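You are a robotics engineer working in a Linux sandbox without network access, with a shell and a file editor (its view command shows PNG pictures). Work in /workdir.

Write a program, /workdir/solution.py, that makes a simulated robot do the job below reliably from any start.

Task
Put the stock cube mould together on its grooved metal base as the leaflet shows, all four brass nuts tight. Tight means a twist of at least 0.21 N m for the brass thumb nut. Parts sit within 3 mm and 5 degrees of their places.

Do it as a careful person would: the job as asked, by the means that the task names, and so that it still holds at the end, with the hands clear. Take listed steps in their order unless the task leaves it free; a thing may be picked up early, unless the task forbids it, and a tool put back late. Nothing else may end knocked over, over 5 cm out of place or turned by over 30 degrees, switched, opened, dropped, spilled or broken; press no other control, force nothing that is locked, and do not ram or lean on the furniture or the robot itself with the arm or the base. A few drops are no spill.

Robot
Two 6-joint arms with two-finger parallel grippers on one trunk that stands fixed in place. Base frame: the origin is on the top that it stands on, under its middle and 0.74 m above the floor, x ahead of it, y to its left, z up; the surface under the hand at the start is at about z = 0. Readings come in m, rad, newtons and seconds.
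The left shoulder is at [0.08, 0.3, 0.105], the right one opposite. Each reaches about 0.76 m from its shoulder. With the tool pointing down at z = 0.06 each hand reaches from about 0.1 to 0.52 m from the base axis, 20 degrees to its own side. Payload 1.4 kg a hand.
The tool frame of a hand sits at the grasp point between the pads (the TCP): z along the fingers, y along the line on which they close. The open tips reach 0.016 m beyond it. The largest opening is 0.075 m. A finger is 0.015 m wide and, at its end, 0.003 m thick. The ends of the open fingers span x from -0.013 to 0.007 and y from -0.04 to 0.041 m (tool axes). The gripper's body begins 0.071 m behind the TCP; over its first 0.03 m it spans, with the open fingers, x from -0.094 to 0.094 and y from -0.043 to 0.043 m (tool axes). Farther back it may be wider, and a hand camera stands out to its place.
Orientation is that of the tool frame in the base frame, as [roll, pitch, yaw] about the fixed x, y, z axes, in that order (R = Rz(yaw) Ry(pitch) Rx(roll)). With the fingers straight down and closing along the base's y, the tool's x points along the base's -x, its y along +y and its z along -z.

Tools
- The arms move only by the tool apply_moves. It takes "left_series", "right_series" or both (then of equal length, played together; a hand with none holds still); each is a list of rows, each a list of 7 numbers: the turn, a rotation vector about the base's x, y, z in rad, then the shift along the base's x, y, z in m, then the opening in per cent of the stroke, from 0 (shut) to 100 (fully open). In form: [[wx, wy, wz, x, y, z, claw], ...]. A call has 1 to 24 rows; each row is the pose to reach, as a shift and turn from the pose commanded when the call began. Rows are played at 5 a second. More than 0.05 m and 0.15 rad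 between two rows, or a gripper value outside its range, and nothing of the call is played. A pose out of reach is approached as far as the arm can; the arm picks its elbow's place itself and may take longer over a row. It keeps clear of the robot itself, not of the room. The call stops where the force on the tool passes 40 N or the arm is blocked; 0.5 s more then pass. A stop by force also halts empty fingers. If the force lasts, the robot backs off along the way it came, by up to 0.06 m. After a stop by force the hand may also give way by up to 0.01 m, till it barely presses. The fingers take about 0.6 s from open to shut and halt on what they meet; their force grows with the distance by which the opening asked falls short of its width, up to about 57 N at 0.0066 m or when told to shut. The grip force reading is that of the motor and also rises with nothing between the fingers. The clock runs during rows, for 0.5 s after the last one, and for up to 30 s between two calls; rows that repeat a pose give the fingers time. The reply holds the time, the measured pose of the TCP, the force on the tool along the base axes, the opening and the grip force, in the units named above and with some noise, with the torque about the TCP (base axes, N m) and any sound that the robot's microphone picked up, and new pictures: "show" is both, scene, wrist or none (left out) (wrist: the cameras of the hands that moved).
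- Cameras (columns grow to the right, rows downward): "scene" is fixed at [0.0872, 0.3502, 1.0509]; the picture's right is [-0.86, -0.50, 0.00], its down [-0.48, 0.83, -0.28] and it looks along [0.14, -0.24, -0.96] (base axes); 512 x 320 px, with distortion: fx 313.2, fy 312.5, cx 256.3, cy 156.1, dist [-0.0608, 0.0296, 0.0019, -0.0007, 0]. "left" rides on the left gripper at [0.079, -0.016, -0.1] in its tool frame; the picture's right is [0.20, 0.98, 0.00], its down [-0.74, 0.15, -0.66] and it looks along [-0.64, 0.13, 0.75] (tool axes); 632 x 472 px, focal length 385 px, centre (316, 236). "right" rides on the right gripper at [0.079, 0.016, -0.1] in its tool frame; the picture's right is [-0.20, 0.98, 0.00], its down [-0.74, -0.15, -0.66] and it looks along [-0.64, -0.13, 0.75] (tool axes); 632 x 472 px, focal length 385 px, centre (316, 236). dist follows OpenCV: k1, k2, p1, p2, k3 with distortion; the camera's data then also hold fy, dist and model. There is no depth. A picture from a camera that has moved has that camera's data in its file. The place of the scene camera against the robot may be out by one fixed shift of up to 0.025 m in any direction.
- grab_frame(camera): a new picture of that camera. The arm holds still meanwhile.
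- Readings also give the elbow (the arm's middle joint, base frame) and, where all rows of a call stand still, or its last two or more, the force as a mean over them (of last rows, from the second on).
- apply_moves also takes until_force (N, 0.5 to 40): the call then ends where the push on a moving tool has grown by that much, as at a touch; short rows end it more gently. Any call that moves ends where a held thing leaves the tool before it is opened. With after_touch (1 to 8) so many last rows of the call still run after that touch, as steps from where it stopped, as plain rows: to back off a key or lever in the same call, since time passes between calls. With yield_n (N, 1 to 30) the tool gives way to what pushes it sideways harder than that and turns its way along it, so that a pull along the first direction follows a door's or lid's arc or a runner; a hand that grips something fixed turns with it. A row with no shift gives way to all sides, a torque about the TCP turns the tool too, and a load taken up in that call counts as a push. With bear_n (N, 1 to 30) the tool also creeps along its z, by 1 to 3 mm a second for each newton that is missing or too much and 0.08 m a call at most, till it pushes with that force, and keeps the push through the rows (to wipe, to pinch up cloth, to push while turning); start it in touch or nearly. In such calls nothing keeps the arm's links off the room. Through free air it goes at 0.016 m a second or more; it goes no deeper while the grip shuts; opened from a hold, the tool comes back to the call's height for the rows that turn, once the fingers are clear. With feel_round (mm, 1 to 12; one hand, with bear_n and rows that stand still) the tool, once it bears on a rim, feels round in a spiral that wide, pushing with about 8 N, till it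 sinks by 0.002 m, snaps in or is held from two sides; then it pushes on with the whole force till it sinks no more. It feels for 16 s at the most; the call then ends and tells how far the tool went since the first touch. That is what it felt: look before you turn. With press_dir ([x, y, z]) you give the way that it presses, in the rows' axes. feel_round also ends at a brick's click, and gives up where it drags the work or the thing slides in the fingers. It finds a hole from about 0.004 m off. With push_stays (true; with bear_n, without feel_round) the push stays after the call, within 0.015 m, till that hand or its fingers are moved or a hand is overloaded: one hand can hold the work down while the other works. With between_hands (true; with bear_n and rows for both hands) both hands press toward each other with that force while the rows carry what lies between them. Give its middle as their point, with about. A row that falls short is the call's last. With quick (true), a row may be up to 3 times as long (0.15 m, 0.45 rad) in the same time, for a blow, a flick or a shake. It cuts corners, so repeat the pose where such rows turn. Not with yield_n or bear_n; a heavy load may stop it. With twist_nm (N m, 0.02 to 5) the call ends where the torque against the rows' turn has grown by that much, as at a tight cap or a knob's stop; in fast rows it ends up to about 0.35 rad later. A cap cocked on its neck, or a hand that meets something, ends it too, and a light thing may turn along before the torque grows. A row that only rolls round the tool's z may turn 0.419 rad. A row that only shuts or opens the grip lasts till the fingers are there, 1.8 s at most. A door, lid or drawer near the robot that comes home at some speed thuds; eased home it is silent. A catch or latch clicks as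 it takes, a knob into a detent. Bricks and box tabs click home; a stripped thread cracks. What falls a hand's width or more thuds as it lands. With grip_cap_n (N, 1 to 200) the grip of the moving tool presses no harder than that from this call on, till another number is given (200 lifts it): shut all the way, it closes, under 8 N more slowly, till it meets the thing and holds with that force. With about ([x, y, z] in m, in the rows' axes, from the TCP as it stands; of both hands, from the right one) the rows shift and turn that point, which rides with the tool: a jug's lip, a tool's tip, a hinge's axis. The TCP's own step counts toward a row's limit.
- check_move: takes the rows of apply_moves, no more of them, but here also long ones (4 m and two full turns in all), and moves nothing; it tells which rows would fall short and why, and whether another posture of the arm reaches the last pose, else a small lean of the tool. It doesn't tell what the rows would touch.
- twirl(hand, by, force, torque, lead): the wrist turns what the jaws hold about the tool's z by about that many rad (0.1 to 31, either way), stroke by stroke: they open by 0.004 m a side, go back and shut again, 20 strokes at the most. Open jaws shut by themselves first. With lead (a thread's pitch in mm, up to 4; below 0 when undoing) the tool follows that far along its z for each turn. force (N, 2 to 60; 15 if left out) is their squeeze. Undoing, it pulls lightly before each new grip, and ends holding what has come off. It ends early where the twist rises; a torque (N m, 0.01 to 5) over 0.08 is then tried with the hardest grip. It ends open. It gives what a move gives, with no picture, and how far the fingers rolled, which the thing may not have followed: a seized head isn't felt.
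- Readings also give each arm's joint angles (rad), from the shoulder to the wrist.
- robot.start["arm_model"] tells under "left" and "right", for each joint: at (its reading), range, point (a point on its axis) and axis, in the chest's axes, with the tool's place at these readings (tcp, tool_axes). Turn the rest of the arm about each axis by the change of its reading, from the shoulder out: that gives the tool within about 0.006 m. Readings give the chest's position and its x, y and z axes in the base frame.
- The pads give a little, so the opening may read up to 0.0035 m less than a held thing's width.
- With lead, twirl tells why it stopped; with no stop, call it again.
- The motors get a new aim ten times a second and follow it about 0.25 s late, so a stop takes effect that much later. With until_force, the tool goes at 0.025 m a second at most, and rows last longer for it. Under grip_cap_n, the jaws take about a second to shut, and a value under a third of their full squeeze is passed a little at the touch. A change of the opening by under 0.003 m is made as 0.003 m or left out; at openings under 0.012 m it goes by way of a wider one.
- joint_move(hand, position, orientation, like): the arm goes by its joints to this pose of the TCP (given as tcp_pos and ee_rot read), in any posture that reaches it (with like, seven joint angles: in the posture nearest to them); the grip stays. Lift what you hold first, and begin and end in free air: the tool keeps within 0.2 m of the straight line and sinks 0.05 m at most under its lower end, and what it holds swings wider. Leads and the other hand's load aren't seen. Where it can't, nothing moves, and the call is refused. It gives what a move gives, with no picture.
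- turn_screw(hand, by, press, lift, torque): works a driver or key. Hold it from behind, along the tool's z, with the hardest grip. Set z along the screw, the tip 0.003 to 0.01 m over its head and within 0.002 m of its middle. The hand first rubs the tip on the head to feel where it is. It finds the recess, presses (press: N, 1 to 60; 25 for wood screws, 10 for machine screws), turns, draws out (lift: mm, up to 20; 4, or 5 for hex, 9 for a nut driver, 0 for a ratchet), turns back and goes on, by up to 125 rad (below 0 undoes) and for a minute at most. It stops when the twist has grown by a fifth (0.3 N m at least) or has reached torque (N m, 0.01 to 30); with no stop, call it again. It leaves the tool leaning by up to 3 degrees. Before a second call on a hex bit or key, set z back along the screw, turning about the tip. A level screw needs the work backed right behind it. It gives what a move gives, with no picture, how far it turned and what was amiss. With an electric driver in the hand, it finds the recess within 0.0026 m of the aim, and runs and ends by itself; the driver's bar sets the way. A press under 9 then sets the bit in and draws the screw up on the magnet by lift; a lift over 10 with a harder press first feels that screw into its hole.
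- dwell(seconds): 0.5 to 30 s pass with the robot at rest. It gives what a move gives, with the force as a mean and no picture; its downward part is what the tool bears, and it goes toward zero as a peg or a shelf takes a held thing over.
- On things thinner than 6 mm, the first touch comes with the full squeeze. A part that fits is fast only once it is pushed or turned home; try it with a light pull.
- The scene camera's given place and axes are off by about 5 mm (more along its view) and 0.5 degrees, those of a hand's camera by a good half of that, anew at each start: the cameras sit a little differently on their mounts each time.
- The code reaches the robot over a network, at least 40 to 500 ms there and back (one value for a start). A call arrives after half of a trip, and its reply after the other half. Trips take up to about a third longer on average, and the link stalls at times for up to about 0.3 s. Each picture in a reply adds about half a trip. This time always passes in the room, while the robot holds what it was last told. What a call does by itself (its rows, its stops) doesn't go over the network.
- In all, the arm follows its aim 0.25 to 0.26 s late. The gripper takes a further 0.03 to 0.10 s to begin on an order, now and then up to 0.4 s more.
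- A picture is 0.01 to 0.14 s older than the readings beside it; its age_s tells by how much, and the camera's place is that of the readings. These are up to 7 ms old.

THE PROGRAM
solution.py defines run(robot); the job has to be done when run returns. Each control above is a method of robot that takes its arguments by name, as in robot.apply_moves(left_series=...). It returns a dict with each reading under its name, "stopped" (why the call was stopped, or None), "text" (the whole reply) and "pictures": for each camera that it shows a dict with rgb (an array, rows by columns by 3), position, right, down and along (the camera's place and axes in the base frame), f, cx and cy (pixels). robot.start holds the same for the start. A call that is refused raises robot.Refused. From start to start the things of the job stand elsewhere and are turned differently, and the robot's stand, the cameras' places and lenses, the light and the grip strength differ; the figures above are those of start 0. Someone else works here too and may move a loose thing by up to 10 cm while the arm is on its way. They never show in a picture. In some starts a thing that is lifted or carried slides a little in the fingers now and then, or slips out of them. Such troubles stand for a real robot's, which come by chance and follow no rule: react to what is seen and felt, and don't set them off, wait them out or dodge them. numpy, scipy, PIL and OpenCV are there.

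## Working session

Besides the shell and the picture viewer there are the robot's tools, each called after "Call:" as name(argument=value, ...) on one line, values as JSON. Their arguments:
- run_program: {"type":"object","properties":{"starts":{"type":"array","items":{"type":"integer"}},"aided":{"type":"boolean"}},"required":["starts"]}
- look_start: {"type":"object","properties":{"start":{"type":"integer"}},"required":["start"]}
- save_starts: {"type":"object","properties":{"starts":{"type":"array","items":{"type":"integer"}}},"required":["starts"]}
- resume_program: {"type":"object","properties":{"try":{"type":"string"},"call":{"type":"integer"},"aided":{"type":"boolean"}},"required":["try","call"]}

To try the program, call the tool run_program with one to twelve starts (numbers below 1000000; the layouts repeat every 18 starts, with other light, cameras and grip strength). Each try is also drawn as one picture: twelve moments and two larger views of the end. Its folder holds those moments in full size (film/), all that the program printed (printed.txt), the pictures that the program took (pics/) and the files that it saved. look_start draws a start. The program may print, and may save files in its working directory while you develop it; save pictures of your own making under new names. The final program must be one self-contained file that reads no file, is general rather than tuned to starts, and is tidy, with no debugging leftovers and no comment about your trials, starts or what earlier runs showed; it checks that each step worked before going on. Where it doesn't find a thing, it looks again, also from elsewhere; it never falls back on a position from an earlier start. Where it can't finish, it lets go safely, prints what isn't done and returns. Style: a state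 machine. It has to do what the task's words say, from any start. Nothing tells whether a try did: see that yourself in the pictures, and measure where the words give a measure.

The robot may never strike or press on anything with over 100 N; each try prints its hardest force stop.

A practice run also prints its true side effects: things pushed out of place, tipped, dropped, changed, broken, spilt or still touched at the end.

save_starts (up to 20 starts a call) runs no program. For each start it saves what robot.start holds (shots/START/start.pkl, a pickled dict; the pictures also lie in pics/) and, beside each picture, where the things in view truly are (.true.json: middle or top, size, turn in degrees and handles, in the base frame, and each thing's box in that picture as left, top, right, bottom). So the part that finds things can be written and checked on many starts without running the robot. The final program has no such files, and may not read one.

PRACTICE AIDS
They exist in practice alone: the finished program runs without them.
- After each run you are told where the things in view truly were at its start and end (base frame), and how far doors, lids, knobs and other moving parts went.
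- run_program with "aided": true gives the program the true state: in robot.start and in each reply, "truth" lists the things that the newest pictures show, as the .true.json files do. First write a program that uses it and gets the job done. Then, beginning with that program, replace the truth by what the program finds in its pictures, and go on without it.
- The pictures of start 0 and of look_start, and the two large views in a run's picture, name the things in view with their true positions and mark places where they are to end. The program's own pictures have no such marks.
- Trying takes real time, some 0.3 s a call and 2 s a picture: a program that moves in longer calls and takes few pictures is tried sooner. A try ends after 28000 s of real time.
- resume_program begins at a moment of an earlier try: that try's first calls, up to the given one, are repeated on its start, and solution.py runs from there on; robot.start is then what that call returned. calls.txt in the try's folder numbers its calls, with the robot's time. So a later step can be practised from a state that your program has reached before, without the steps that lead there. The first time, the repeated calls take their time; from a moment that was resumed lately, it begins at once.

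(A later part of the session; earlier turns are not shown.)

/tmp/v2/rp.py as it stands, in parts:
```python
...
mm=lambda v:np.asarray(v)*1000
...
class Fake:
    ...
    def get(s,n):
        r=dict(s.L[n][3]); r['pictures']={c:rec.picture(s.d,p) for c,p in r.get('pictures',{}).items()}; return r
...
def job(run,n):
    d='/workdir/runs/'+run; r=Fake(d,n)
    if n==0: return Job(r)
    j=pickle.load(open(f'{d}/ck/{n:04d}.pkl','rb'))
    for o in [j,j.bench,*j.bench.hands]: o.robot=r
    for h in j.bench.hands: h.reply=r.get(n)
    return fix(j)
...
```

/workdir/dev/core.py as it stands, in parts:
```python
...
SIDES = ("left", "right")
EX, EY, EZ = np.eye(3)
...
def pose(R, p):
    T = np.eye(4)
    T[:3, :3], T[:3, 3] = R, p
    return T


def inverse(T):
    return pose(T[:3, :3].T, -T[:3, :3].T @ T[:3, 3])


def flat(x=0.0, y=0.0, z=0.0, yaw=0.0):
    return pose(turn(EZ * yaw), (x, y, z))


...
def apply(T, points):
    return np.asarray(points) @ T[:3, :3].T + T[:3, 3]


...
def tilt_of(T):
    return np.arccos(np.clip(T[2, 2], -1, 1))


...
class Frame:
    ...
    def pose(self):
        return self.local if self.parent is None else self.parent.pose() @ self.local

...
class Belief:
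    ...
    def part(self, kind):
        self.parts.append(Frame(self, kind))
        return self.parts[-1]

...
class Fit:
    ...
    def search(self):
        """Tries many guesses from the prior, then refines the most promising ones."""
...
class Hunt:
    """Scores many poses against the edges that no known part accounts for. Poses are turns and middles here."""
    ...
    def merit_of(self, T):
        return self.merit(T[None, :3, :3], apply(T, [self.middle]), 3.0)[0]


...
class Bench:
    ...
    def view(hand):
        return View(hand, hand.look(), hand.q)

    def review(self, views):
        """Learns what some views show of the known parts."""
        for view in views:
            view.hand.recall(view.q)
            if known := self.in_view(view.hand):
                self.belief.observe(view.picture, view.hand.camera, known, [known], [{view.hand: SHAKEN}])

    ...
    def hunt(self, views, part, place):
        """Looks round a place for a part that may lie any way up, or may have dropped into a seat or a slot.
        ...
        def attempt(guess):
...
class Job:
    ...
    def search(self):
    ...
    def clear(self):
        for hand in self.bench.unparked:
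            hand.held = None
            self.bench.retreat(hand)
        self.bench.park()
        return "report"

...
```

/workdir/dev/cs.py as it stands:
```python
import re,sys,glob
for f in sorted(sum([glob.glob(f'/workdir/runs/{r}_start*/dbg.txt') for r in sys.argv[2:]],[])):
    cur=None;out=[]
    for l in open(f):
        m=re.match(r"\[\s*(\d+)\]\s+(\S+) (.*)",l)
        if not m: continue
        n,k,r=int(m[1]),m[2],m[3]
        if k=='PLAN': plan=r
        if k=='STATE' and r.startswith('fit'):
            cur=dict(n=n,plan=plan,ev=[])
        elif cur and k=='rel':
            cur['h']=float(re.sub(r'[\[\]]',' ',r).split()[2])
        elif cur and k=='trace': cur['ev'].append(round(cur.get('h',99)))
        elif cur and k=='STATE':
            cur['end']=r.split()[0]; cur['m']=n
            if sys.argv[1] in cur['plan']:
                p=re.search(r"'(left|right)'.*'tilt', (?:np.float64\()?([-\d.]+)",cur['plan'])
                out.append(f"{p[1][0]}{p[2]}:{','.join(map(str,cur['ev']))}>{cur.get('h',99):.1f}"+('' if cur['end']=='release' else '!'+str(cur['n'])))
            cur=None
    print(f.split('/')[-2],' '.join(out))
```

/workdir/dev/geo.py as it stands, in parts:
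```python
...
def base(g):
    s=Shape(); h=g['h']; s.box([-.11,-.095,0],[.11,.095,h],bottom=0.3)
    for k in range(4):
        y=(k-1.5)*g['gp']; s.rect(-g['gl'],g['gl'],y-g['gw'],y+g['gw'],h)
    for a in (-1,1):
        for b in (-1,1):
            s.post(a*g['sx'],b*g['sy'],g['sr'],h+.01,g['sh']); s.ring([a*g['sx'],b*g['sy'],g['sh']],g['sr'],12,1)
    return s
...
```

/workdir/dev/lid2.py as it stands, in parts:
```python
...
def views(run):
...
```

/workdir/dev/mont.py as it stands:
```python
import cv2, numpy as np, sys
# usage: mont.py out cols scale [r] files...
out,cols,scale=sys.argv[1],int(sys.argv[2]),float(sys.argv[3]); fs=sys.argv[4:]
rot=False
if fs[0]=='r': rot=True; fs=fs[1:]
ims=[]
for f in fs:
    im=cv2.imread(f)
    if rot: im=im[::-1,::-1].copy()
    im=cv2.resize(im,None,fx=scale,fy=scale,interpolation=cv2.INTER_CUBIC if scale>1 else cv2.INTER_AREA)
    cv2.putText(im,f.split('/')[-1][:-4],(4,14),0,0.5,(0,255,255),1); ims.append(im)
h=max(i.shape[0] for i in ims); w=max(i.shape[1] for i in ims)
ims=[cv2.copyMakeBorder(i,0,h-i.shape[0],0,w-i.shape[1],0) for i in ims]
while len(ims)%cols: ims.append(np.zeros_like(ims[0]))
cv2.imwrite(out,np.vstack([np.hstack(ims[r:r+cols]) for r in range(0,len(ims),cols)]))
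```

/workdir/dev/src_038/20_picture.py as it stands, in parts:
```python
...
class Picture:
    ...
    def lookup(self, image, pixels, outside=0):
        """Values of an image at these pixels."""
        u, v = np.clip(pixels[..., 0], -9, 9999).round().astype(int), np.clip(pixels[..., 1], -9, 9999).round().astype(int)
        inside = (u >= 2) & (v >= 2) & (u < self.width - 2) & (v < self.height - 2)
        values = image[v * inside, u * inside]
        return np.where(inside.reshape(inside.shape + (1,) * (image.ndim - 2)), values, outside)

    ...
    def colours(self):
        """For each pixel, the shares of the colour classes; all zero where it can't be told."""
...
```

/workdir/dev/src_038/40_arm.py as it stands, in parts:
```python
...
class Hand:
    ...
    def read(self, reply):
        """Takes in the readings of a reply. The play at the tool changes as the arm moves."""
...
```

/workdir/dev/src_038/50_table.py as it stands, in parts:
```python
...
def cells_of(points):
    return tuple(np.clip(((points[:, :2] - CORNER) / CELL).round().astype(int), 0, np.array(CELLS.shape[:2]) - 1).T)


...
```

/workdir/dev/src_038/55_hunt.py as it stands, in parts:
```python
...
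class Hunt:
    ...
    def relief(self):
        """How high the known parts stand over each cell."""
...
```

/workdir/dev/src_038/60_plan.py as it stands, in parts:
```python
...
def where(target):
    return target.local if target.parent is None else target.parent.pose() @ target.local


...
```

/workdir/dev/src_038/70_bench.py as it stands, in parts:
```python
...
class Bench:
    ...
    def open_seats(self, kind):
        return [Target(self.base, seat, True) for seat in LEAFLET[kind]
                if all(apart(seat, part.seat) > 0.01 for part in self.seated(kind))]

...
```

```bash
cd /workdir; grep -l "hunt" dev/*.py; echo; cat dev/rh.py; grep -n "hunt" dev/dbg.py | cut -c1-260; ls runs/038_start454 | head -30; tail -40 runs/038_start454/dbg.txt | grep -v LAST | tail -3 | cut -c1-200
```

```text
dev/core.py
dev/dbg.py
dev/rh.py
dev/smoke.py
dev/u3.py

"""offline: replays the hunts of a run on its own pictures. rh.py run"""
import sys,re,glob; sys.path.insert(0,'/workdir/dev')
from rp import *
run=sys.argv[1]; only=[int(a) for a in sys.argv[2:]]; ck=None
for l in open(f'/workdir/runs/{run}/dbg.txt'):
    if m:=re.search(r'^\[(\d+)\] STATE search',l): ck=int(m[1])
    m=re.search(r'^\[(\d+)\] HUNT [a-z ]*#(\d+) \[([^]]*)\]',l)
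    if not m or only and int(m[1]) not in only: continue
    j=job(run,ck); b=j.bench; r=j.robot; n=int(m[1]); part=b.belief.parts[int(m[2])]; place=flat(*np.array(m[3].split(),float)/1000)
    ns=[k for k in range(ck,n+1) if set(r.L[k][3].get('pictures') or ())&set(SIDES)][-3:]; views=[]
    for k in ns:
        rep=r.get(k); h=b.hands[SIDES.index(next(iter(rep['pictures'])))]; r.n=k-1; views.append(b.view(h))
    b.review(views); c=[]; so=b.belief.settle_on
    def settle_on(options,attempt,least=0.0):
        def a(o):
            v=attempt(o); c.append((round(v),round(tilt_of(part.local),1),round(1000*apply(part.local,part.shape.edges[:,:3])[:,2].min(),1))); return v
        return so(options,a,least)
    b.belief.settle_on=settle_on
    lead=b.hunt(views,part,place)
    d=lambda T:f'{mm(apply(T,EZ*part.shape.size[2]/2))} tilt {tilt_of(T):.1f}'
    print(run,n,part.kind,'NEW',d(part.pose()) if part.local is not None else 'lead '+d(lead) if lead is not None else None,[tuple(map(float,x)) for x in sorted(c)[::-1][:4]])
    print('      OLD',re.sub(r' +',' ',l[m.end():].strip())[:200],flush=True)
82:_hunt=Bench.hunt
85:def hunt(s,views,part,place):
94:    try: lead=_hunt(s,views,part,place)
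104:        sheet(ims,3,f'ov/hunt{G.job.robot._n-1+G.off:04d}.jpg'); s.belief.restore(keep)
108:Bench.hunt=hunt
calls.txt
ck
dbg.txt
film
film.png
im
log.pkl
ov
pics
printed.txt
solution.py
[741]   go [  0.5   0.1   2.8  -3.7 -14.6   0.7] F [ 1.5  0.6 -1.6]
[743]   travel left [   1.6    2.    -1.  -207.4   48.4   -1.4]
[743] STATE report 2903s
```

```bash
cd /workdir; ls runs/038_start454/ov | head; cd dev; time OMP_NUM_THREADS=1 python3 rh.py 038_start454 348 390 453 2>&1 | tail -8
```

```text
038_start454 348 cross slat NEW lead [402.4 174.1  35.5] tilt 1.3 [(26.0, 1.3, 27.3), (23.0, 1.2, 27.2), (21.0, 1.2, 16.0), (0.0, 2.0, 16.2)]
      OLD 17s False
038_start454 390 cross slat NEW [437.1 156.   34.5] tilt 2.1 [(72.0, 2.1, 23.4), (71.0, 1.0, 23.2), (65.0, 2.1, 22.8), (61.0, 1.1, 23.7)]
      OLD 42s ('mid [439.5 163.7 30.2] x [-95.6 -26.8 12.4] z [ 29.3 -82. 49.2]', None, False, 'TRUTH [0.442, 0.149, 0.021] inbase [-229.1 37.3 21. ] yaw 4.0 tilt 0 [0.007, 0.035]')
038_start454 453 cross slat NEW None [(0.0, 3.0, 1.7), (0.0, 1.9, 19.4), (0.0, 1.8, 20.2), (0.0, 1.6, 37.9)]
      OLD 50s False
real	0m48.543s
user	0m48.180s
sys	0m0.194s
```

```bash
cd /workdir; ls runs/038_start454/im | awk '$0>="0330" && $0<="0350"' | tr '\n' ' '; cat dev/tr2.py; cd dev; OMP_NUM_THREADS=1 python3 tr2.py 038_start454 332 350 | cut -c1-220 | head -30
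```

```text
0332_left.png 0333_left.png 0337_left.png 0341_scene.png 0344_right.png 0346_right.png 0348_right.png import glob,json,os,sys,numpy as np
run,a,b=sys.argv[1],int(sys.argv[2]),int(sys.argv[3])
for f in sorted(glob.glob(f'/workdir/runs/{run}/pics/*.json'),key=lambda f:int(os.path.basename(f).split('_')[0])):
    n=os.path.basename(f)[:-5]
    if not a<=int(n.split('_')[0])<=b or 'scene' in n: continue
    d=json.load(open(f)); s=1 if 'left' in n else -1
    C=np.array([[0.2*s,.98,0],[-.74,.15*s,-.66],[-.64,.13*s,.75]]).T; R=np.c_[d['right'],d['down'],d['along']]@np.linalg.inv(C)
    p=d['position']+R@(np.array([0,0,.016])-(0.079,-.016*s,-.1))
    print(n[:6],(p*1000).round(1).tolist(),'z axis',R[:,2].round(2).tolist(),'yaw',round(np.arctan2(-R[0,1],R[1,1]),2))
333_le [441.0, 243.3, 24.2] z axis [0.47, 0.01, -0.88] yaw 0.03
336_le [438.9, 243.1, 62.7] z axis [0.47, 0.01, -0.88] yaw 0.03
339_le [382.9, -90.2, 104.7] z axis [0.46, -0.06, -0.89] yaw -0.13
341_le [387.9, -86.3, 73.9] z axis [0.46, -0.05, -0.89] yaw -0.12
345_le [385.7, -87.1, 76.4] z axis [0.47, -0.05, -0.88] yaw -0.13
349_le [383.8, -88.9, 68.4] z axis [0.46, -0.05, -0.89] yaw -0.13
```

```bash
cd /workdir; R=runs/038_start454/im; python3 dev/mont.py dev/a.png 3 0.8 $R/0333_left.png $R/0337_left.png $R/0341_scene.png $R/0344_right.png $R/0346_right.png $R/0348_right.png
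```

```text
(no output)
```

View /workdir/dev/a.png

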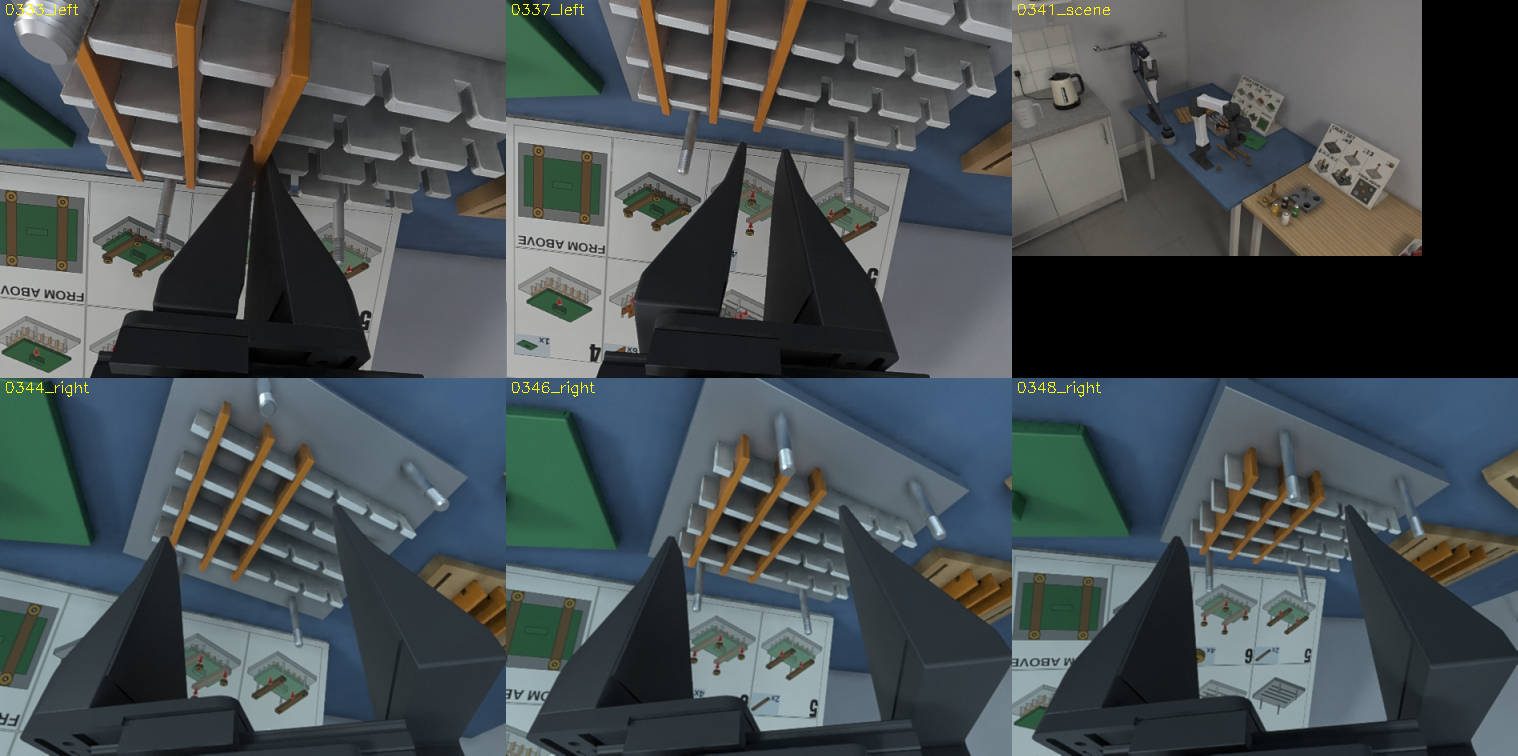

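```bash
cd /workdir; sed -n 1,366p src/30_belief.py | sed -n 1,366p | awk 'NR>=60'
```

```text
        twists = np.zeros((6, STATES)) if self.parent is None else self.parent.sensitivity()
        twists[:, self.states] = adjoint(self.pose())
        return twists

    def root(self):
        """The rack or base that a part is in, or else the part itself."""
        return self.parent if isinstance(self.parent, Frame) else self

    def on_table(self):
        """Whether a part is known to rest on the table, right way up."""
        return self.parent is None and self.local is not None and tilt_of(self.local) < 0.1 and self.local[2, 3] < 0.004


class Match:
    """How well a part's model agreed with a picture."""

    def __init__(self, points=0.0, edges=0.0):
        self.points, self.edges = points, edges

    @staticmethod
    def of(matches):
        points = sum(match.points for match in matches)
        return Match(points, sum(match.points * match.edges for match in matches) / max(points, 1e-6))

    def share(self):
        return self.edges * self.points / (self.points + 8)

    def evidence(self):
        return self.points * (self.edges - 0.45)

    def good(self, share=0.5, points=12):
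        return self.points >= points and self.edges >= share


class Belief:
    def __init__(self):
        self.covariance = np.zeros((STATES, STATES))
        self.members, self.parts, self.used = [], [], 0
        self.random = np.random.default_rng(0)

    def enrol(self, member, count):
        self.used += count
        states = slice(self.used - count, self.used)
        self.members.append((member, states))
        return states

    def part(self, kind):
        self.parts.append(Frame(self, kind))
        return self.parts[-1]

    def known(self, *kinds):
        return [part for part in self.parts if part.root().local is not None and (not kinds or part.kind in kinds)]

    def family(self, part):
        return [other for other in self.parts if other.root() is part.root()]

    def reset(self, states, deviation):
        self.covariance[states, :] = self.covariance[:, states] = 0
        self.covariance[states, states] = np.diag(np.asarray(deviation) ** 2)

    def nudge(self, change):
        for member, states in self.members:
            member.nudge(change[states])

    def doubt(self, frame, other):
        """Standard deviations of a frame's pose (in its own axes) as seen from another frame."""
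        twists = adjoint(inverse(frame.pose())) @ (frame.sensitivity() - other.sensitivity())
        return np.sqrt(np.maximum(np.diag(twists @ self.covariance @ twists.T), 0))

    def unhidden(self, points, eye):
        """Which points (base frame) no known part hides from the eye."""
        clear = np.ones(len(points), bool)
        for part in self.known():
            into = inverse(part.pose())
            local, origin = apply(into, points), apply(into, eye)
            ray = local - origin
            low, high = part.shape.solids[:, 0].min(0), part.shape.solids[:, 1].max(0)
            with np.errstate(divide="ignore", invalid="ignore"):
                one, two = (low - origin) / ray, (high - origin) / ray
            enter = np.minimum(one, two).max(1)
            near = np.flatnonzero(clear & (np.maximum(one, two).min(1) > enter) & (enter < 1))
            clear[near] = ~part.shape.hides(local[near], origin)
        return clear

    def save(self):
        return [member.save() for member, _ in self.members], self.covariance.copy()

    def restore(self, saved):
        for (member, _), mean in zip(self.members, saved[0]):
            member.restore(mean)
        self.covariance = saved[1].copy()

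    def settle_on(self, options, attempt, least=0.0):
        """Attempts each option from the present belief. Keeps what came of the best, if its merit is over the least."""
        before = self.save()
        best = (least, before)
        for option in options:
            if (merit := attempt(option)) > best[0]:
                best = (merit, self.save())
            self.restore(before)
        self.restore(best[1])
        return best[0] > least

    def learn(self, picture, camera, parts):
        """Fits the parts to a picture and updates the filter; gives their matches."""
        fit = Fit(self, picture, camera, parts, np.zeros(STATES))
        guess = fit.search() if fit.reach > 3 else fit.best_of([fit.origin, *fit.swarm(fit.origin)])
        change = fit.gain @ guess
        self.nudge(change)
        fit = Fit(self, picture, camera, parts, -change)
        guess, information, matches = fit.refine(fit.origin, (3, 2, 2, 2))
        self.nudge(fit.gain @ guess - change)
        self.covariance -= fit.gain @ (np.eye(len(guess)) - np.linalg.inv(information)) @ fit.gain.T
        self.covariance = (self.covariance + self.covariance.T) / 2
        return dict(zip(parts, matches))

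    def observe(self, picture, camera, parts, need, doubts=(), may_hide=None):
        """Learns from a picture if each group of parts in need agrees with it; gives their matches, or None.

        While they agree poorly, each of the doubts (frames with added deviations) is tried in turn.
        """
        before, best = self.save(), None
        for count, doubt in enumerate(({}, *doubts)):
            self.restore(before)
            for frame, deviation in doubt.items():
                frame.loosen(deviation)
            matches = self.learn(picture, camera, parts)
            groups = [Match.of([matches[part] for part in group]) for group in need]
            merit = np.mean([match.share() for match in [Match.of(matches.values()), *groups]])
            if best is None or merit > best[0] + 0.025:
                best = (merit, groups, self.save())
            if all(match.good(0.68 if count else 0.8, 0) or match.points < 8 for match in best[1]):
                break
        agreed = all(match.good() or may_hide in group and match.points < 45 for group, match in zip(need, best[1]))
        self.restore(best[2] if agreed else before)
        return best[1] if agreed else None


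class Fit:
    """The fit of some parts to one picture.

    Its unknowns are a vector with a standard normal prior, which basis turns into a twist of each
    part relative to the camera, and gain into a change of the filter's states.
    """

    def __init__(self, belief, picture, camera, parts, mean):
        self.belief, self.picture, self.parts = belief, picture, parts
        self.eye = camera.pose()
        own = camera.sensitivity()
        self.world = [part.pose() for part in parts]
        self.seen = [inverse(self.eye) @ T for T in self.world]
        twists = np.vstack([adjoint(inverse(T)) @ (part.sensitivity() - own) for T, part in zip(self.world, parts)])
        values, vectors = np.linalg.eigh(twists @ belief.covariance @ twists.T)
        values, vectors = np.sqrt(values[values > 1e-11]), vectors[:, values > 1e-11]
        self.basis = (vectors * values).reshape(len(parts), 6, -1)
        self.gain = belief.covariance @ twists.T @ (vectors / values)
        self.offset = (twists @ mean).reshape(-1, 6)
        self.origin = -(vectors / values).T @ self.offset.ravel()
        rows = [part.shape.facing(inverse(M)[:3, 3]) for part, M in zip(parts, self.seen)]
        self.owner = np.concatenate([np.full(len(r), k) for k, r in enumerate(rows)])
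        self.rows = np.vstack(rows)
        points, directions = self.placed(np.array(self.world))
        clear = belief.unhidden(points, self.eye[:3, 3])
        points, directions = self.placed(np.array(self.seen))
        pixels, self.normals, length = picture.project(points, directions)
        size = np.array([picture.width, picture.height])
        keep = clear & (points[:, 2] > 0.03) & (length > 0.15) & (np.abs(pixels - size / 2) < size / 2 + 60).all(1)
        self.rows, self.owner, self.normals = self.rows[keep], self.owner[keep], self.normals[keep]
        self.reach, self.stride = 0.0, 1 + len(self.rows) // 350
        if keep.any():
            slopes = self.slopes(np.array(self.seen), points[keep], self.normals, slice(None))
            self.reach = np.percentile(np.linalg.norm(slopes, axis=1), 80)

    def poses(self, guess):
        return np.array([M @ step(twist) for M, twist in zip(self.seen, self.offset + self.basis @ guess)])

    def placed(self, poses, some=slice(None)):
        T, rows = poses[self.owner[some]], self.rows[some]
        return (np.einsum("nij,nj->ni", T[:, :3, :3], rows[:, :3]) + T[:, :3, 3],
                np.einsum("nij,nj->ni", T[:, :3, :3], rows[:, 3:6]))

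    def slopes(self, poses, points, normals, some):
        """How far each unknown moves each edge point across its edge, in pixels."""
        pull = np.c_[normals, -(normals * points[:, :2]).sum(1) / points[:, 2]] * self.picture.focal[0] / points[:, 2:]
        pull = np.einsum("nij,ni->nj", poses[self.owner[some], :3, :3], pull)
        twist = np.c_[pull, np.cross(self.rows[some, :3], pull)]
        return np.einsum("ni,nij->nj", twist, self.basis[self.owner[some]])

    def refine(self, guess, reaches, stride=1):
        """Pulls the model onto the nearest edges; gives the unknowns, their information and the matches."""
        information, matches = np.eye(len(guess)), [Match() for _ in self.parts]
        for reach in reaches:
            poses = self.poses(guess)
            some = np.arange(0, len(self.rows), stride)
            points, directions = self.placed(poses, some)
            pixels, normals, _ = self.picture.project(points, directions)
            free = self.picture.lookup(self.picture.free, pixels) > 0
            if free.sum() < 6:
                break
            some, points, pixels, normals = some[free], points[free], pixels[free], normals[free]
            offset, clarity = self.picture.snap(pixels, normals, reach)
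            slopes = self.slopes(poses, points, normals, some)
            weight = self.rows[some, 12] * clarity ** 2 / (1 + (offset / (0.35 * reach + 0.2)) ** 2) ** 2
            count = np.bincount(self.owner[some], self.rows[some, 12], len(self.parts))
            # The errors along one part's edges go together, so many points count for little more than some.
            weight *= stride / (1.0 + 0.5 * reach) ** 2 / (1 + stride * count[self.owner[some]] / 150)
            information = np.eye(len(guess)) + slopes.T @ (slopes * weight[:, None])
            guess = guess + np.linalg.solve(information, slopes.T @ (weight * offset) - guess)
            hits = np.bincount(self.owner[some], self.rows[some, 12] * clarity * np.exp(-0.5 * offset ** 2), len(self.parts))
            matches = [Match(stride * n, h / max(n, 1e-6)) for n, h in zip(count, hits)]
        return guess, information, matches

    def swarm(self, centre, count=250):
        """Lets many guesses round one slide onto edges at once, in a linear model; gives the best different ends."""
        poses, some = self.poses(centre), np.arange(0, len(self.rows), self.stride)
        points, directions = self.placed(poses, some)
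        pixels, normals, _ = self.picture.project(points, directions)
        free = self.picture.lookup(self.picture.free, pixels) > 0
        if free.sum() < 6:
            return []
        some, reach = some[free], int(np.clip(3.5 * self.reach, 8, 40))
        offsets, clarities = self.picture.nearest(pixels[free], normals[free], reach)
        slopes = self.slopes(poses, points[free], normals[free], some)
        axes = np.linalg.svd(slopes, full_matrices=False)[2][:14]
        slopes, middle, size = slopes @ axes.T, axes @ centre, len(axes)
        products = (slopes[:, :, None] * slopes[:, None]).reshape(len(some), -1)
        scatter = self.belief.random.uniform(0.05, 0.6, (count, 1)) * reach / max(self.reach, 2.5)
        moves = scatter * self.belief.random.normal(size=(count, size))
        for width in np.geomspace(reach / 2.5, 1.5, 10):
            shifts = moves @ slopes.T
            at = np.arange(len(some)), np.clip(2 * (shifts + reach) + 0.5, 0, 4 * reach).astype(int)
            gaps, clarity = offsets[at] - shifts, clarities[at] * self.rows[some, 12]
            weight = clarity / (1 + (gaps / width) ** 2) ** 2 / width ** 2
            moves += np.linalg.solve(np.eye(size) + (weight @ products).reshape(-1, size, size),
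                                     ((weight * gaps) @ slopes - middle - moves)[..., None])[..., 0]
        merit = (clarity * np.exp(-0.4 * gaps ** 2)).sum(1) / self.rows[some, 12].sum() - 0.001 * ((middle + moves) ** 2).sum(1)
        ends = []
        while len(ends) < 3 and merit.max() > 0:
            ends.append(centre + moves[merit.argmax()] @ axes)
            merit[np.abs(shifts - shifts[merit.argmax()]).mean(1) < 0.7] = 0
        return ends

    def best_of(self, starts):
        """Refines each start; gives the end that lies best on the picture's edges."""
        ends = []
        for start in starts:
            guess, _, matches = self.refine(start, (5, 3, 2, 2), self.stride)
            ends.append((Match.of(matches).share() - 0.002 * guess @ guess, guess))
        return max(ends, key=lambda end: end[0])[1]

    def spots(self):
        """Points on and round the parts that lie on the table, with the colours they should show."""
        owners, points, colours = [], [], []
        for k, part in enumerate(self.parts):
            if part.on_table():
                length, width, height = part.shape.size
                angle = np.arange(24) * np.pi / 12
                ring = np.c_[np.cos(angle), np.sin(angle)]
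                if part.kind != "nut":
                    ring /= np.abs(ring).max(1, keepdims=True)
                half = np.array([length, width]) / 2
                spots = np.r_[np.c_[ring * (half - min(0.005, width / 3)), np.full(24, height)],
                              np.c_[ring * (half + 0.008), np.zeros(24)]]
                clear = self.belief.unhidden(apply(self.world[k], spots), self.eye[:3, 3])
                owners += [k] * clear.sum()
                points += list(spots[clear])
                colours += list(np.repeat([part.shape.colour, TABLE], 24)[clear])
        return np.array(owners, int), np.reshape(points, (-1, 3)), np.array(colours, int)

    def pixels_of(self, guesses, owners, points):
        """The pixels of some points of the parts, for each of many guesses."""
        pixels = np.zeros((len(guesses), len(points), 2))
        for k in np.unique(owners):
            twists = self.offset[k] + guesses @ self.basis[k].T
            moved = points[owners == k] @ Rotation.from_rotvec(twists[:, 3:]).as_matrix().transpose(0, 2, 1) + twists[:, None, :3]
            pixels[:, owners == k] = self.picture.pixels(apply(self.seen[k], moved))
        return pixels

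    def search(self):
        """Tries many guesses from the prior, then refines the most promising ones."""
        picture, random = self.picture, self.belief.random
        count = np.bincount(self.owner)[self.owner]
        chance = self.rows[:, 12] / np.sqrt(count)
        some = random.choice(len(self.rows), min(200, len(self.rows)), False, chance / chance.sum())
        angles, spots = np.arctan2(self.normals[some, 1], self.normals[some, 0]), self.spots()

        def colour_merit(guesses):
            if not len(spots[0]):
                return np.zeros(len(guesses))
            shares = picture.lookup(picture.colours(), self.pixels_of(guesses, *spots[:2])).astype(float)
            right = np.take_along_axis(shares, spots[2][None, :, None], 2)[..., 0]
            return right.sum(1) / (shares.sum((1, 2)) + 3)

        def merit(guesses, width):
            pixels = self.pixels_of(guesses, self.owner[some], self.rows[some, :3])
            free = picture.lookup(picture.free, pixels)
            hits = picture.hits(picture.edge_maps(), pixels, angles, width) * free
            return hits.sum(1) / (free.sum(1) + 12) + 0.6 * colour_merit(guesses) - 0.002 * (guesses ** 2).sum(1)

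        guesses = random.normal(size=(800, len(self.origin))) * random.uniform(0.2, 1.5, (800, 1))
        for width, scatter in ((max(4.0, self.reach / 3), 0.35), (max(3.0, self.reach / 6), 0.15)):
            best = guesses[np.argsort(-merit(guesses, width))[:30]]
            guesses = np.r_[best, np.repeat(best, 16, 0) + random.normal(size=(480, len(self.origin))) * scatter]
        starts = np.r_[guesses[np.argsort(-merit(guesses, 3.0))[[0, 1, 3, 8, 20, 50]]], [self.origin]]
        ends = np.array([self.refine(guess, (10, 7, 5, 3, 3), self.stride)[0] for guess in starts])
        ends = ends[np.argsort(-merit(ends, 1.5))]
        return self.best_of([*ends[:2], *self.swarm(ends[0])])
```

```bash
cd /workdir; cat dev/rp.py | head -40; cat > dev/rh2.py <<'E'
"""rh2.py run n : details of one hunt"""
import sys,re,glob; sys.path.insert(0,'/workdir/dev')
from rp import *
import core
run=sys.argv[1]; only=[int(a) for a in sys.argv[2:]]; ck=None
for l in open(f'/workdir/runs/{run}/dbg.txt'):
    if m:=re.search(r'^\[(\d+)\] STATE search',l): ck=int(m[1])
    m=re.search(r'^\[(\d+)\] HUNT [a-z ]*#(\d+) \[([^]]*)\]',l)
    if not m or only and int(m[1]) not in only: continue
    j=job(run,ck); b=j.bench; r=j.robot; n=int(m[1]); part=b.belief.parts[int(m[2])]; place=flat(*np.array(m[3].split(),float)/1000)
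    ns=[k for k in range(ck,n+1) if set(r.L[k][3].get('pictures') or ())&set(SIDES)][-3:]; views=[]
    for k in ns:
        rep=r.get(k); h=b.hands[SIDES.index(next(iter(rep['pictures'])))]; r.n=k-1; views.append(b.view(h))
    b.review(views); so=b.belief.settle_on; le=b.belief.learn; ms=[]; H=[]
    hi=core.Hunt.__init__
    def init(s,*a): hi(s,*a); H.append(s)
    core.Hunt.__init__=init
    def learn(p,c,parts):
        o=le(p,c,parts)
        if part in o: ms.append(f'{o[part].points:.0f}:{o[part].edges:.2f}')
        return o
    b.belief.learn=learn
    d=lambda T:f'{mm(apply(inverse(b.base.pose())@T,EZ*part.shape.size[2]/2))} tilt {tilt_of(T):.2f}'
    def settle_on(options,attempt,least=0.0):
        def a(o):
            ms.clear(); m0=H[-1].merit_of(o); v=attempt(o); print(d(o),round(m0,2),'->',d(part.local),'merit',round(H[-1].merit_of(part.local),2),ms[-3:],round(v)); return v
        return so(options,a,least)
    b.belief.settle_on=settle_on
    lead=b.hunt(views,part,place)
    print('RESULT',d(part.pose()) if part.local is not None else 'lead '+d(lead) if lead is not None else None, part.seat is not None)
E
cd dev; OMP_NUM_THREADS=1 python3 rh2.py 038_start454 348 390 2>&1 | cut -c1-170
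```

```text
"""Offline replay: feeds the logged replies of a run to a checkpointed job."""
from dv import *
import core, pickle, rec
np.set_printoptions(precision=1,suppress=True,linewidth=200)
mm=lambda v:np.asarray(v)*1000
class Halt(Exception): pass
class Fake:
    class Refused(Exception): pass
    def __init__(s,d,n):
        s.d=d; s.L={e[0]:e for e in rec.load(d) if e[1]!='note'}; s.n=n; s.start=s.get(0); s.halt=10**9
    def get(s,n):
        r=dict(s.L[n][3]); r['pictures']={c:rec.picture(s.d,p) for c,p in r.get('pictures',{}).items()}; return r
    def __getattr__(s,name):
        def call(**kw):
            if s.n>=s.halt: raise Halt()
            shows=lambda n:bool(s.L[n][3].get('pictures'))
            if 'show' in kw:
                while not shows(s.n+1): s.n+=1
            elif name=='apply_moves' and shows(s.n+1): return s.get(s.n)
            s.n+=1; return s.get(s.n)
        return call
def job(run,n):
    d='/workdir/runs/'+run; r=Fake(d,n)
    if n==0: return Job(r)
    j=pickle.load(open(f'{d}/ck/{n:04d}.pkl','rb'))
    for o in [j,j.bench,*j.bench.hands]: o.robot=r
    for h in j.bench.hands: h.reply=r.get(n)
    return fix(j)
def fix(j):
    for p in j.bench.belief.parts: p.shape=SHAPES[p.kind]
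    for p in j.bench.belief.parts+[f for h in j.bench.hands for f in (h.camera,h.fingers)]:
        if getattr(p,'pivot',None) is None: p.pivot=np.eye(4)
    for h in j.bench.hands:
        if not hasattr(h,'command'): h.command=h.q+h.slack
        if h.held: h.grip=next((g for g in GRIPS[h.held.kind]+SIDE_GRIPS[h.held.kind] if np.allclose(g.tool,h.grip.tool)),h.grip)
    return j
def until_observe(j,n):
    """Runs the job up to the observation of call n; gives its arguments."""
    o=Belief.observe; got=[]
    def f(s,*a,**k):
[308.6  24.3  21.6] tilt 1.98 0.4 -> [309.8  24.9  24.7] tilt 1.97 merit 0.22 ['0:0.00', '9:0.53', '58:0.43'] 0
[316.5  -1.6  17.3] tilt 1.95 0.41 -> [316.8  -2.8  19.3] tilt 1.92 merit 0.38 ['0:0.00', '4:0.47', '59:0.60'] 0
[251.4  -0.8  45.8] tilt 1.86 0.44 -> [251.7   0.4  45.6] tilt 1.89 merit 0.38 ['3:0.44', '39:0.65', '72:0.52'] 0
[262.8   9.2  39.7] tilt 1.91 0.48 -> [262.7   9.   40.1] tilt 1.93 merit 0.42 ['4:0.38', '44:0.53', '110:0.62'] 0
[250.4   3.1  33.1] tilt 1.29 0.48 -> [251.4   1.5  35.6] tilt 1.29 merit 0.38 ['13:0.50', '40:0.56', '113:0.64'] 26
[251.2  -1.2  45.8] tilt 1.28 0.49 -> [251.3  -1.1  46.8] tilt 1.25 merit 0.39 ['2:0.17', '33:0.78', '59:0.38'] 0
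[316.3  -0.6  17.3] tilt 1.19 0.49 -> [315.9  -0.3  16.1] tilt 1.20 merit 0.46 ['0:0.00', '0:0.00', '42:0.58'] 0
[267.8 -22.8  37.2] tilt 2.01 0.49 -> [267.8 -22.6  37.3] tilt 2.03 merit 0.46 ['15:0.71', '21:0.59', '46:0.53'] 0
[267.2 -23.1  37.2] tilt 1.13 0.51 -> [266.8 -23.4  36.5] tilt 1.16 merit 0.45 ['18:0.44', '38:0.78', '48:0.64'] 21
[307.5  23.8  21.6] tilt 1.16 0.51 -> [307.7  23.9  22.1] tilt 1.17 merit 0.48 ['0:0.00', '0:0.00', '39:0.71'] 0
[263.1   9.   39.7] tilt 1.23 0.54 -> [263.7   8.4  40. ] tilt 1.20 merit 0.48 ['2:0.10', '40:0.71', '91:0.59'] 23
[-19.1  -1.6  42.6] tilt 0.01 0.04 -> [-21.1  -0.7  43.6] tilt 0.04 merit 0.05 ['152:0.32', '144:0.63', '137:0.41'] 0
[324.1 -23.7  21. ] tilt 0.00 0.05 -> [324.6 -22.9  20.3] tilt 0.01 merit 0.06 ['0:0.00', '8:0.46', '77:0.58'] 0
[-14.9  -0.1  34. ] tilt 0.00 0.08 -> [-15.2  -0.4  33.8] tilt 0.03 merit 0.08 ['143:0.82', '133:0.82', '125:0.82'] 0
RESULT lead [251.4   1.5  35.6] tilt 1.29 False
Traceback (most recent call last):
  File "/workdir/dev/rh2.py", line 29, in <module>
    lead=b.hunt(views,part,place)
  File "/workdir/dev/core.py", line 2051, in hunt
    hunt, shape, others = Hunt(self.room, part.shape), part.shape, self.belief.known(part.kind)
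                          ~~~~^^^^^^^^^^^^^^^^^^^^^^^
  File "/workdir/dev/rh2.py", line 16, in init
    def init(s,*a): hi(s,*a); H.append(s)
                    ~~^^^^^^
  File "/workdir/dev/rh2.py", line 16, in init
    def init(s,*a): hi(s,*a); H.append(s)
                    ~~^^^^^^
  File "/workdir/dev/rh2.py", line 16, in init
    def init(s,*a): hi(s,*a); H.append(s)
                    ~~^^^^^^
RecursionError: maximum recursion depth exceeded
```

```bash
cd /workdir; sed -n 1,125p src/20_picture.py | grep -n -A32 "def colours"; cat > dev/rh3.py <<'E'
exec(open('/workdir/dev/rh2.py').read().replace("    lead=b.hunt","    b.belief.settle_on=lambda *a:False\n    lead=b.hunt"))
h=H[-1]
for t in b.open_seats(part.kind):
    T=where(t); turns,middles=T[None,:3,:3],apply(T,[h.middle]); out=[]
    for picture, into, ground, distances in h.shots:
        axes, shifts = (into[:3, :3] @ turns).transpose(0, 2, 1), apply(into, middles)[:, None]
        points = h.rows[:, :3] @ axes + shifts
        facing = np.minimum(*[(h.rows[:, k:k + 3] @ axes * points).sum(2) for k in (6, 9)]) < 0
        pixels = picture.pixels(points)
        along = picture.pixels(points + 1e-3 * h.rows[:, 3:6] @ axes) - pixels
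        shown = picture.lookup(picture.free, pixels) * facing * h.rows[:, 12]
        hits = picture.hits(distances, pixels, np.arctan2(along[..., 0], -along[..., 1]), 3.0)
        shares = picture.lookup(picture.colours(), picture.pixels(h.spots @ axes + shifts)).sum(1, dtype=float)
        out.append((round(float((hits*shown).sum()),1),float(shown.sum()),shares.round(1).tolist()))
    print(d(T),h.open_ground[cells_of(middles)],h.relief[cells_of(middles)],out)
E
cd dev; OMP_NUM_THREADS=1 python3 rh3.py 038_start454 348 2>&1 | cut -c1-300
```

```text
107:    def colours(self):
108-        """For each pixel, the shares of the colour classes; all zero where it can't be told."""
109-        if self._colours is None:
110-            log = np.log(cv2.GaussianBlur(self.rgb.astype(np.float32), (0, 0), 0.6) + 6)
111-            chroma = np.stack([log[..., 0] - log[..., 1], log[..., 2] - log[..., 1]], -1)
112-            light = log.mean(2)
113-            table = np.array(COLOURS[TABLE][:2])
114-            cast, level = table, np.median(light)
115-            blue = (np.linalg.norm(chroma - table, axis=2) < 0.15) & (self.free > 0)
116-            if blue.mean() > 0.04:
117-                cast, level = np.median(chroma[blue], 0), np.median(light[blue])
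118-            chroma -= np.clip(0.7 * (cast - table), -0.06, 0.06).astype(np.float32)
119-            cost = np.stack([np.linalg.norm(chroma - np.float32(c[:2]), axis=2) / c[2] for c in COLOURS.values()], -1)
120-            share = 1 / (1 + cost ** 2) ** 3
121-            share /= share.sum(2, keepdims=True)
122-            dark = np.clip((level - 0.25 - light) / 0.25, 0, 1) * (share[..., GREY] + 0.5 * share[..., TABLE])
123-            share = np.concatenate([share * (1 - dark[..., None]), dark[..., None]], 2)
124-            self._colours = (share * self.free[..., None]).astype(np.float16)
125-        return self._colours
RESULT None False
[-15.  -0.  34.] tilt 0.00 [1] [0.] [(18.8, 49.0, [[0.9, 0.1, 0.0, 3.6, 1.1, 6.3, 0.0]]), (18.7, 49.0, [[0.8, 1.2, 0.1, 5.6, 0.7, 3.7, 0.0]]), (17.6, 49.0, [[1.8, 3.0, 0.1, 3.2, 0.9, 3.1, 0.1]])]
[15. -0. 34.] tilt 0.00 [1] [0.] [(2.5, 48.0, [[8.3, 0.1, 0.1, 0.0, 0.0, 0.0, 3.5]]), (1.6, 42.0, [[8.3, 0.2, 0.1, 0.0, 0.0, 0.0, 2.4]]), (4.5, 43.0, [[11.0, 0.3, 0.1, 0.0, 0.0, 0.0, 0.6]])]
[45. -0. 34.] tilt 0.00 [1] [0.] [(3.5, 40.0, [[7.4, 0.1, 0.1, 0.0, 0.0, 0.0, 1.3]]), (3.4, 38.0, [[7.4, 0.2, 0.1, 0.0, 0.0, 0.0, 0.3]]), (2.6, 40.0, [[8.7, 0.2, 0.1, 0.0, 0.0, 0.0, 0.0]])]
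[75. -0. 34.] tilt 0.00 [1] [0.] [(0.9, 30.0, [[4.6, 0.1, 0.0, 0.0, 0.0, 0.0, 0.3]]), (3.6, 29.0, [[3.9, 0.1, 0.0, 0.0, 0.0, 0.0, 0.0]]), (2.2, 34.0, [[7.5, 0.1, 0.2, 0.0, 0.0, 0.0, 0.2]])]
```

```bash
cd /workdir; for k in "'lid" "'bar" "'nut"; do echo $k; python3 dev/cs.py "$k" 038 037 035 | cut -c10-200; done
```

```text
'lid
197 r0.2:>99.0!393 r0.2:>99.0 r0.6:4>-0.2
316 r0.2:>0.6
370 r0.2:>3.9
411 l0.6:4>0.6
414 r0.5:6>1.0
415 r0.3:>99.0!376 r0.3:>99.0 r0.6:5>-0.1
417 r0.1:>0.4
423 r0.0:>0.5
426 r0.2:>-0.1
428 l0.5:>99.0!343 l0.5:7>0.5
432 r0.5:>0.9
436 r0.0:>1.3
447 r0.6:7>0.2
450 r0.5:6>1.3
452 r0.3:>2.2
453 r0.1:>0.5
454 
456 r0.0:>0.8
460 r0.2:>0.9
461 r0.6:>0.3
462 r0.2:>1.8
463 r0.0:>3.9
465 r0.5:>1.2
466 r0.1:>1.6
467 r0.2:5>1.8
'bar
197 r0.1:>-0.3 r0.3:10>-0.0
316 r0.0:>1.0 r0.2:>99.0!489 r0.2:>99.0 l0.2:27>0.4
370 r0.1:>1.1 r0.2:>99.0!489 r0.2:>99.0 l0.2:>-0.1
411 l0.2:22>0.1 l0.2:>99.0!885 l0.2:>99.0 l0.0:>0.7
414 l0.4:26,27,28,26,27,26,26,27,27,26,25>25.5!453 l0.4:>99.0 l0.0:>1.3 r0.0:>99.0 l0.0:>99.0!613 l0.0:>99.0 l0.2:>0.6
415 r0.1:14>1.3 l0.2:>0.9
417 l0.0:>1.0 r0.0:>99.0!454 r0.0:>99.0 l0.3:24,26,28,25,26,25,24,23,7>0.8
423 r0.0:>1.0 r0.3:>99.0!427 r0.3:>99.0 l0.3:>0.9
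426 r0.1:22,20,11>1.8 r0.3:>99.0!516 r0.3:>99.0 l0.0:1>1.9
428 r0.4:>-0.5 l0.0:>0.0
432 l0.4:>0.8 r0.4:24,11>6.1
436 r0.0:>0.2 r0.1:>-0.7
447 l0.2:>0.5 l0.2:>1.3
450 l0.4:>0.2 r0.3:>0.7
452 r0.1:>0.1 r0.5:23>0.4
453 r0.0:4>1.1 l0.1:>-0.3
454 
456 r0.0:11,7>1.6 r0.0:5>0.4
460 r0.1:>0.1 r0.2:>0.0
461 l0.2:>0.5 l0.3:25,14,9>5.3
462 r0.1:>1.8 r0.3:>-0.2
463 r0.0:>0.7 l0.0:>0.6
465 r0.3:23,7>1.2 l0.1:>1.4
466 r0.0:2>0.9 r0.2:22,14>0.1
467 r0.1:19>0.6 l0.1:>0.9
'nut
197 l0.0:>99.0!536 l0.0:>99.0 r0.0:>0.5
316 r0.0:>99.0!559 r0.0:>99.0 r0.0:>-0.1
370 r0.0:>99.0!543 r0.0:>99.0 r0.0:>-0.1
411 l0.0:>99.0!1103 l0.0:>99.0 l0.0:>1.2
414 l0.0:>99.0!666 l0.0:>99.0 l0.0:>0.2
415 l0.0:>99.0!516 l0.0:>99.0 l0.0:>-0.3
417 r0.0:>99.0!555 r0.0:>99.0 l0.0:>-0.4
423 r0.0:>99.0!480 r0.0:>99.0 r0.0:>0.4
426 r0.0:>99.0!587 r0.0:>99.0 l0.0:>-0.3
428 l0.0:>99.0!469 l0.0:>99.0 l0.0:>0.5
432 l0.0:>0.6 l0.0:>1.3 l0.3:>1.8 l0.5:>0.2
436 r0.0:>0.2 r0.0:3>-0.6 r-0.2:6>0.8 r-0.6:>99.0 l0.5:4>0.3
447 l0.0:>0.6 l0.0:>-0.2 l0.0:>0.2 l0.6:>0.8
450 r0.3:7>1.5 l0.0:>0.2 l0.0:5>0.2 r0.5:>99.0 l0.3:>-0.5
452 l0.0:>0.6 r0.0:>0.6 l0.3:6,5,6>0.5 l0.6:5,5>0.2
453 r0.0:3>0.3 r0.0:>0.3 l0.2:>-0.5 l0.6:5,6>0.7
454 
456 r0.0:>-0.0 r0.0:>1.1 r0.2:>0.1 r0.3:6>0.9
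460 r0.0:>0.5 l0.2:>0.2 r0.4:4>0.2 r0.4:7>1.3
461 l0.0:>0.9 r0.2:>1.0 l0.0:>1.6 l0.3:>-0.5
462 r0.0:>-0.4 l0.0:>-0.2 r0.3:>-0.1 l0.6:5>-0.0
463 r0.0:>0.5 r0.0:>0.4 l0.0:>-1.0 r-0.4:>0.1
465 r0.2:6>1.2 l0.0:>0.3 l0.0:>-0.6 r0.6:6>1.0
466 l0.0:>0.1 r0.0:>0.2 l0.6:>99.0 r0.4:>0.9 r0.6:>99.0 r0.5:8,6,4>0.6
467 l0.0:>-0.2 r0.0:>0.1 r0.4:>1.9 l0.5:>0.2
```

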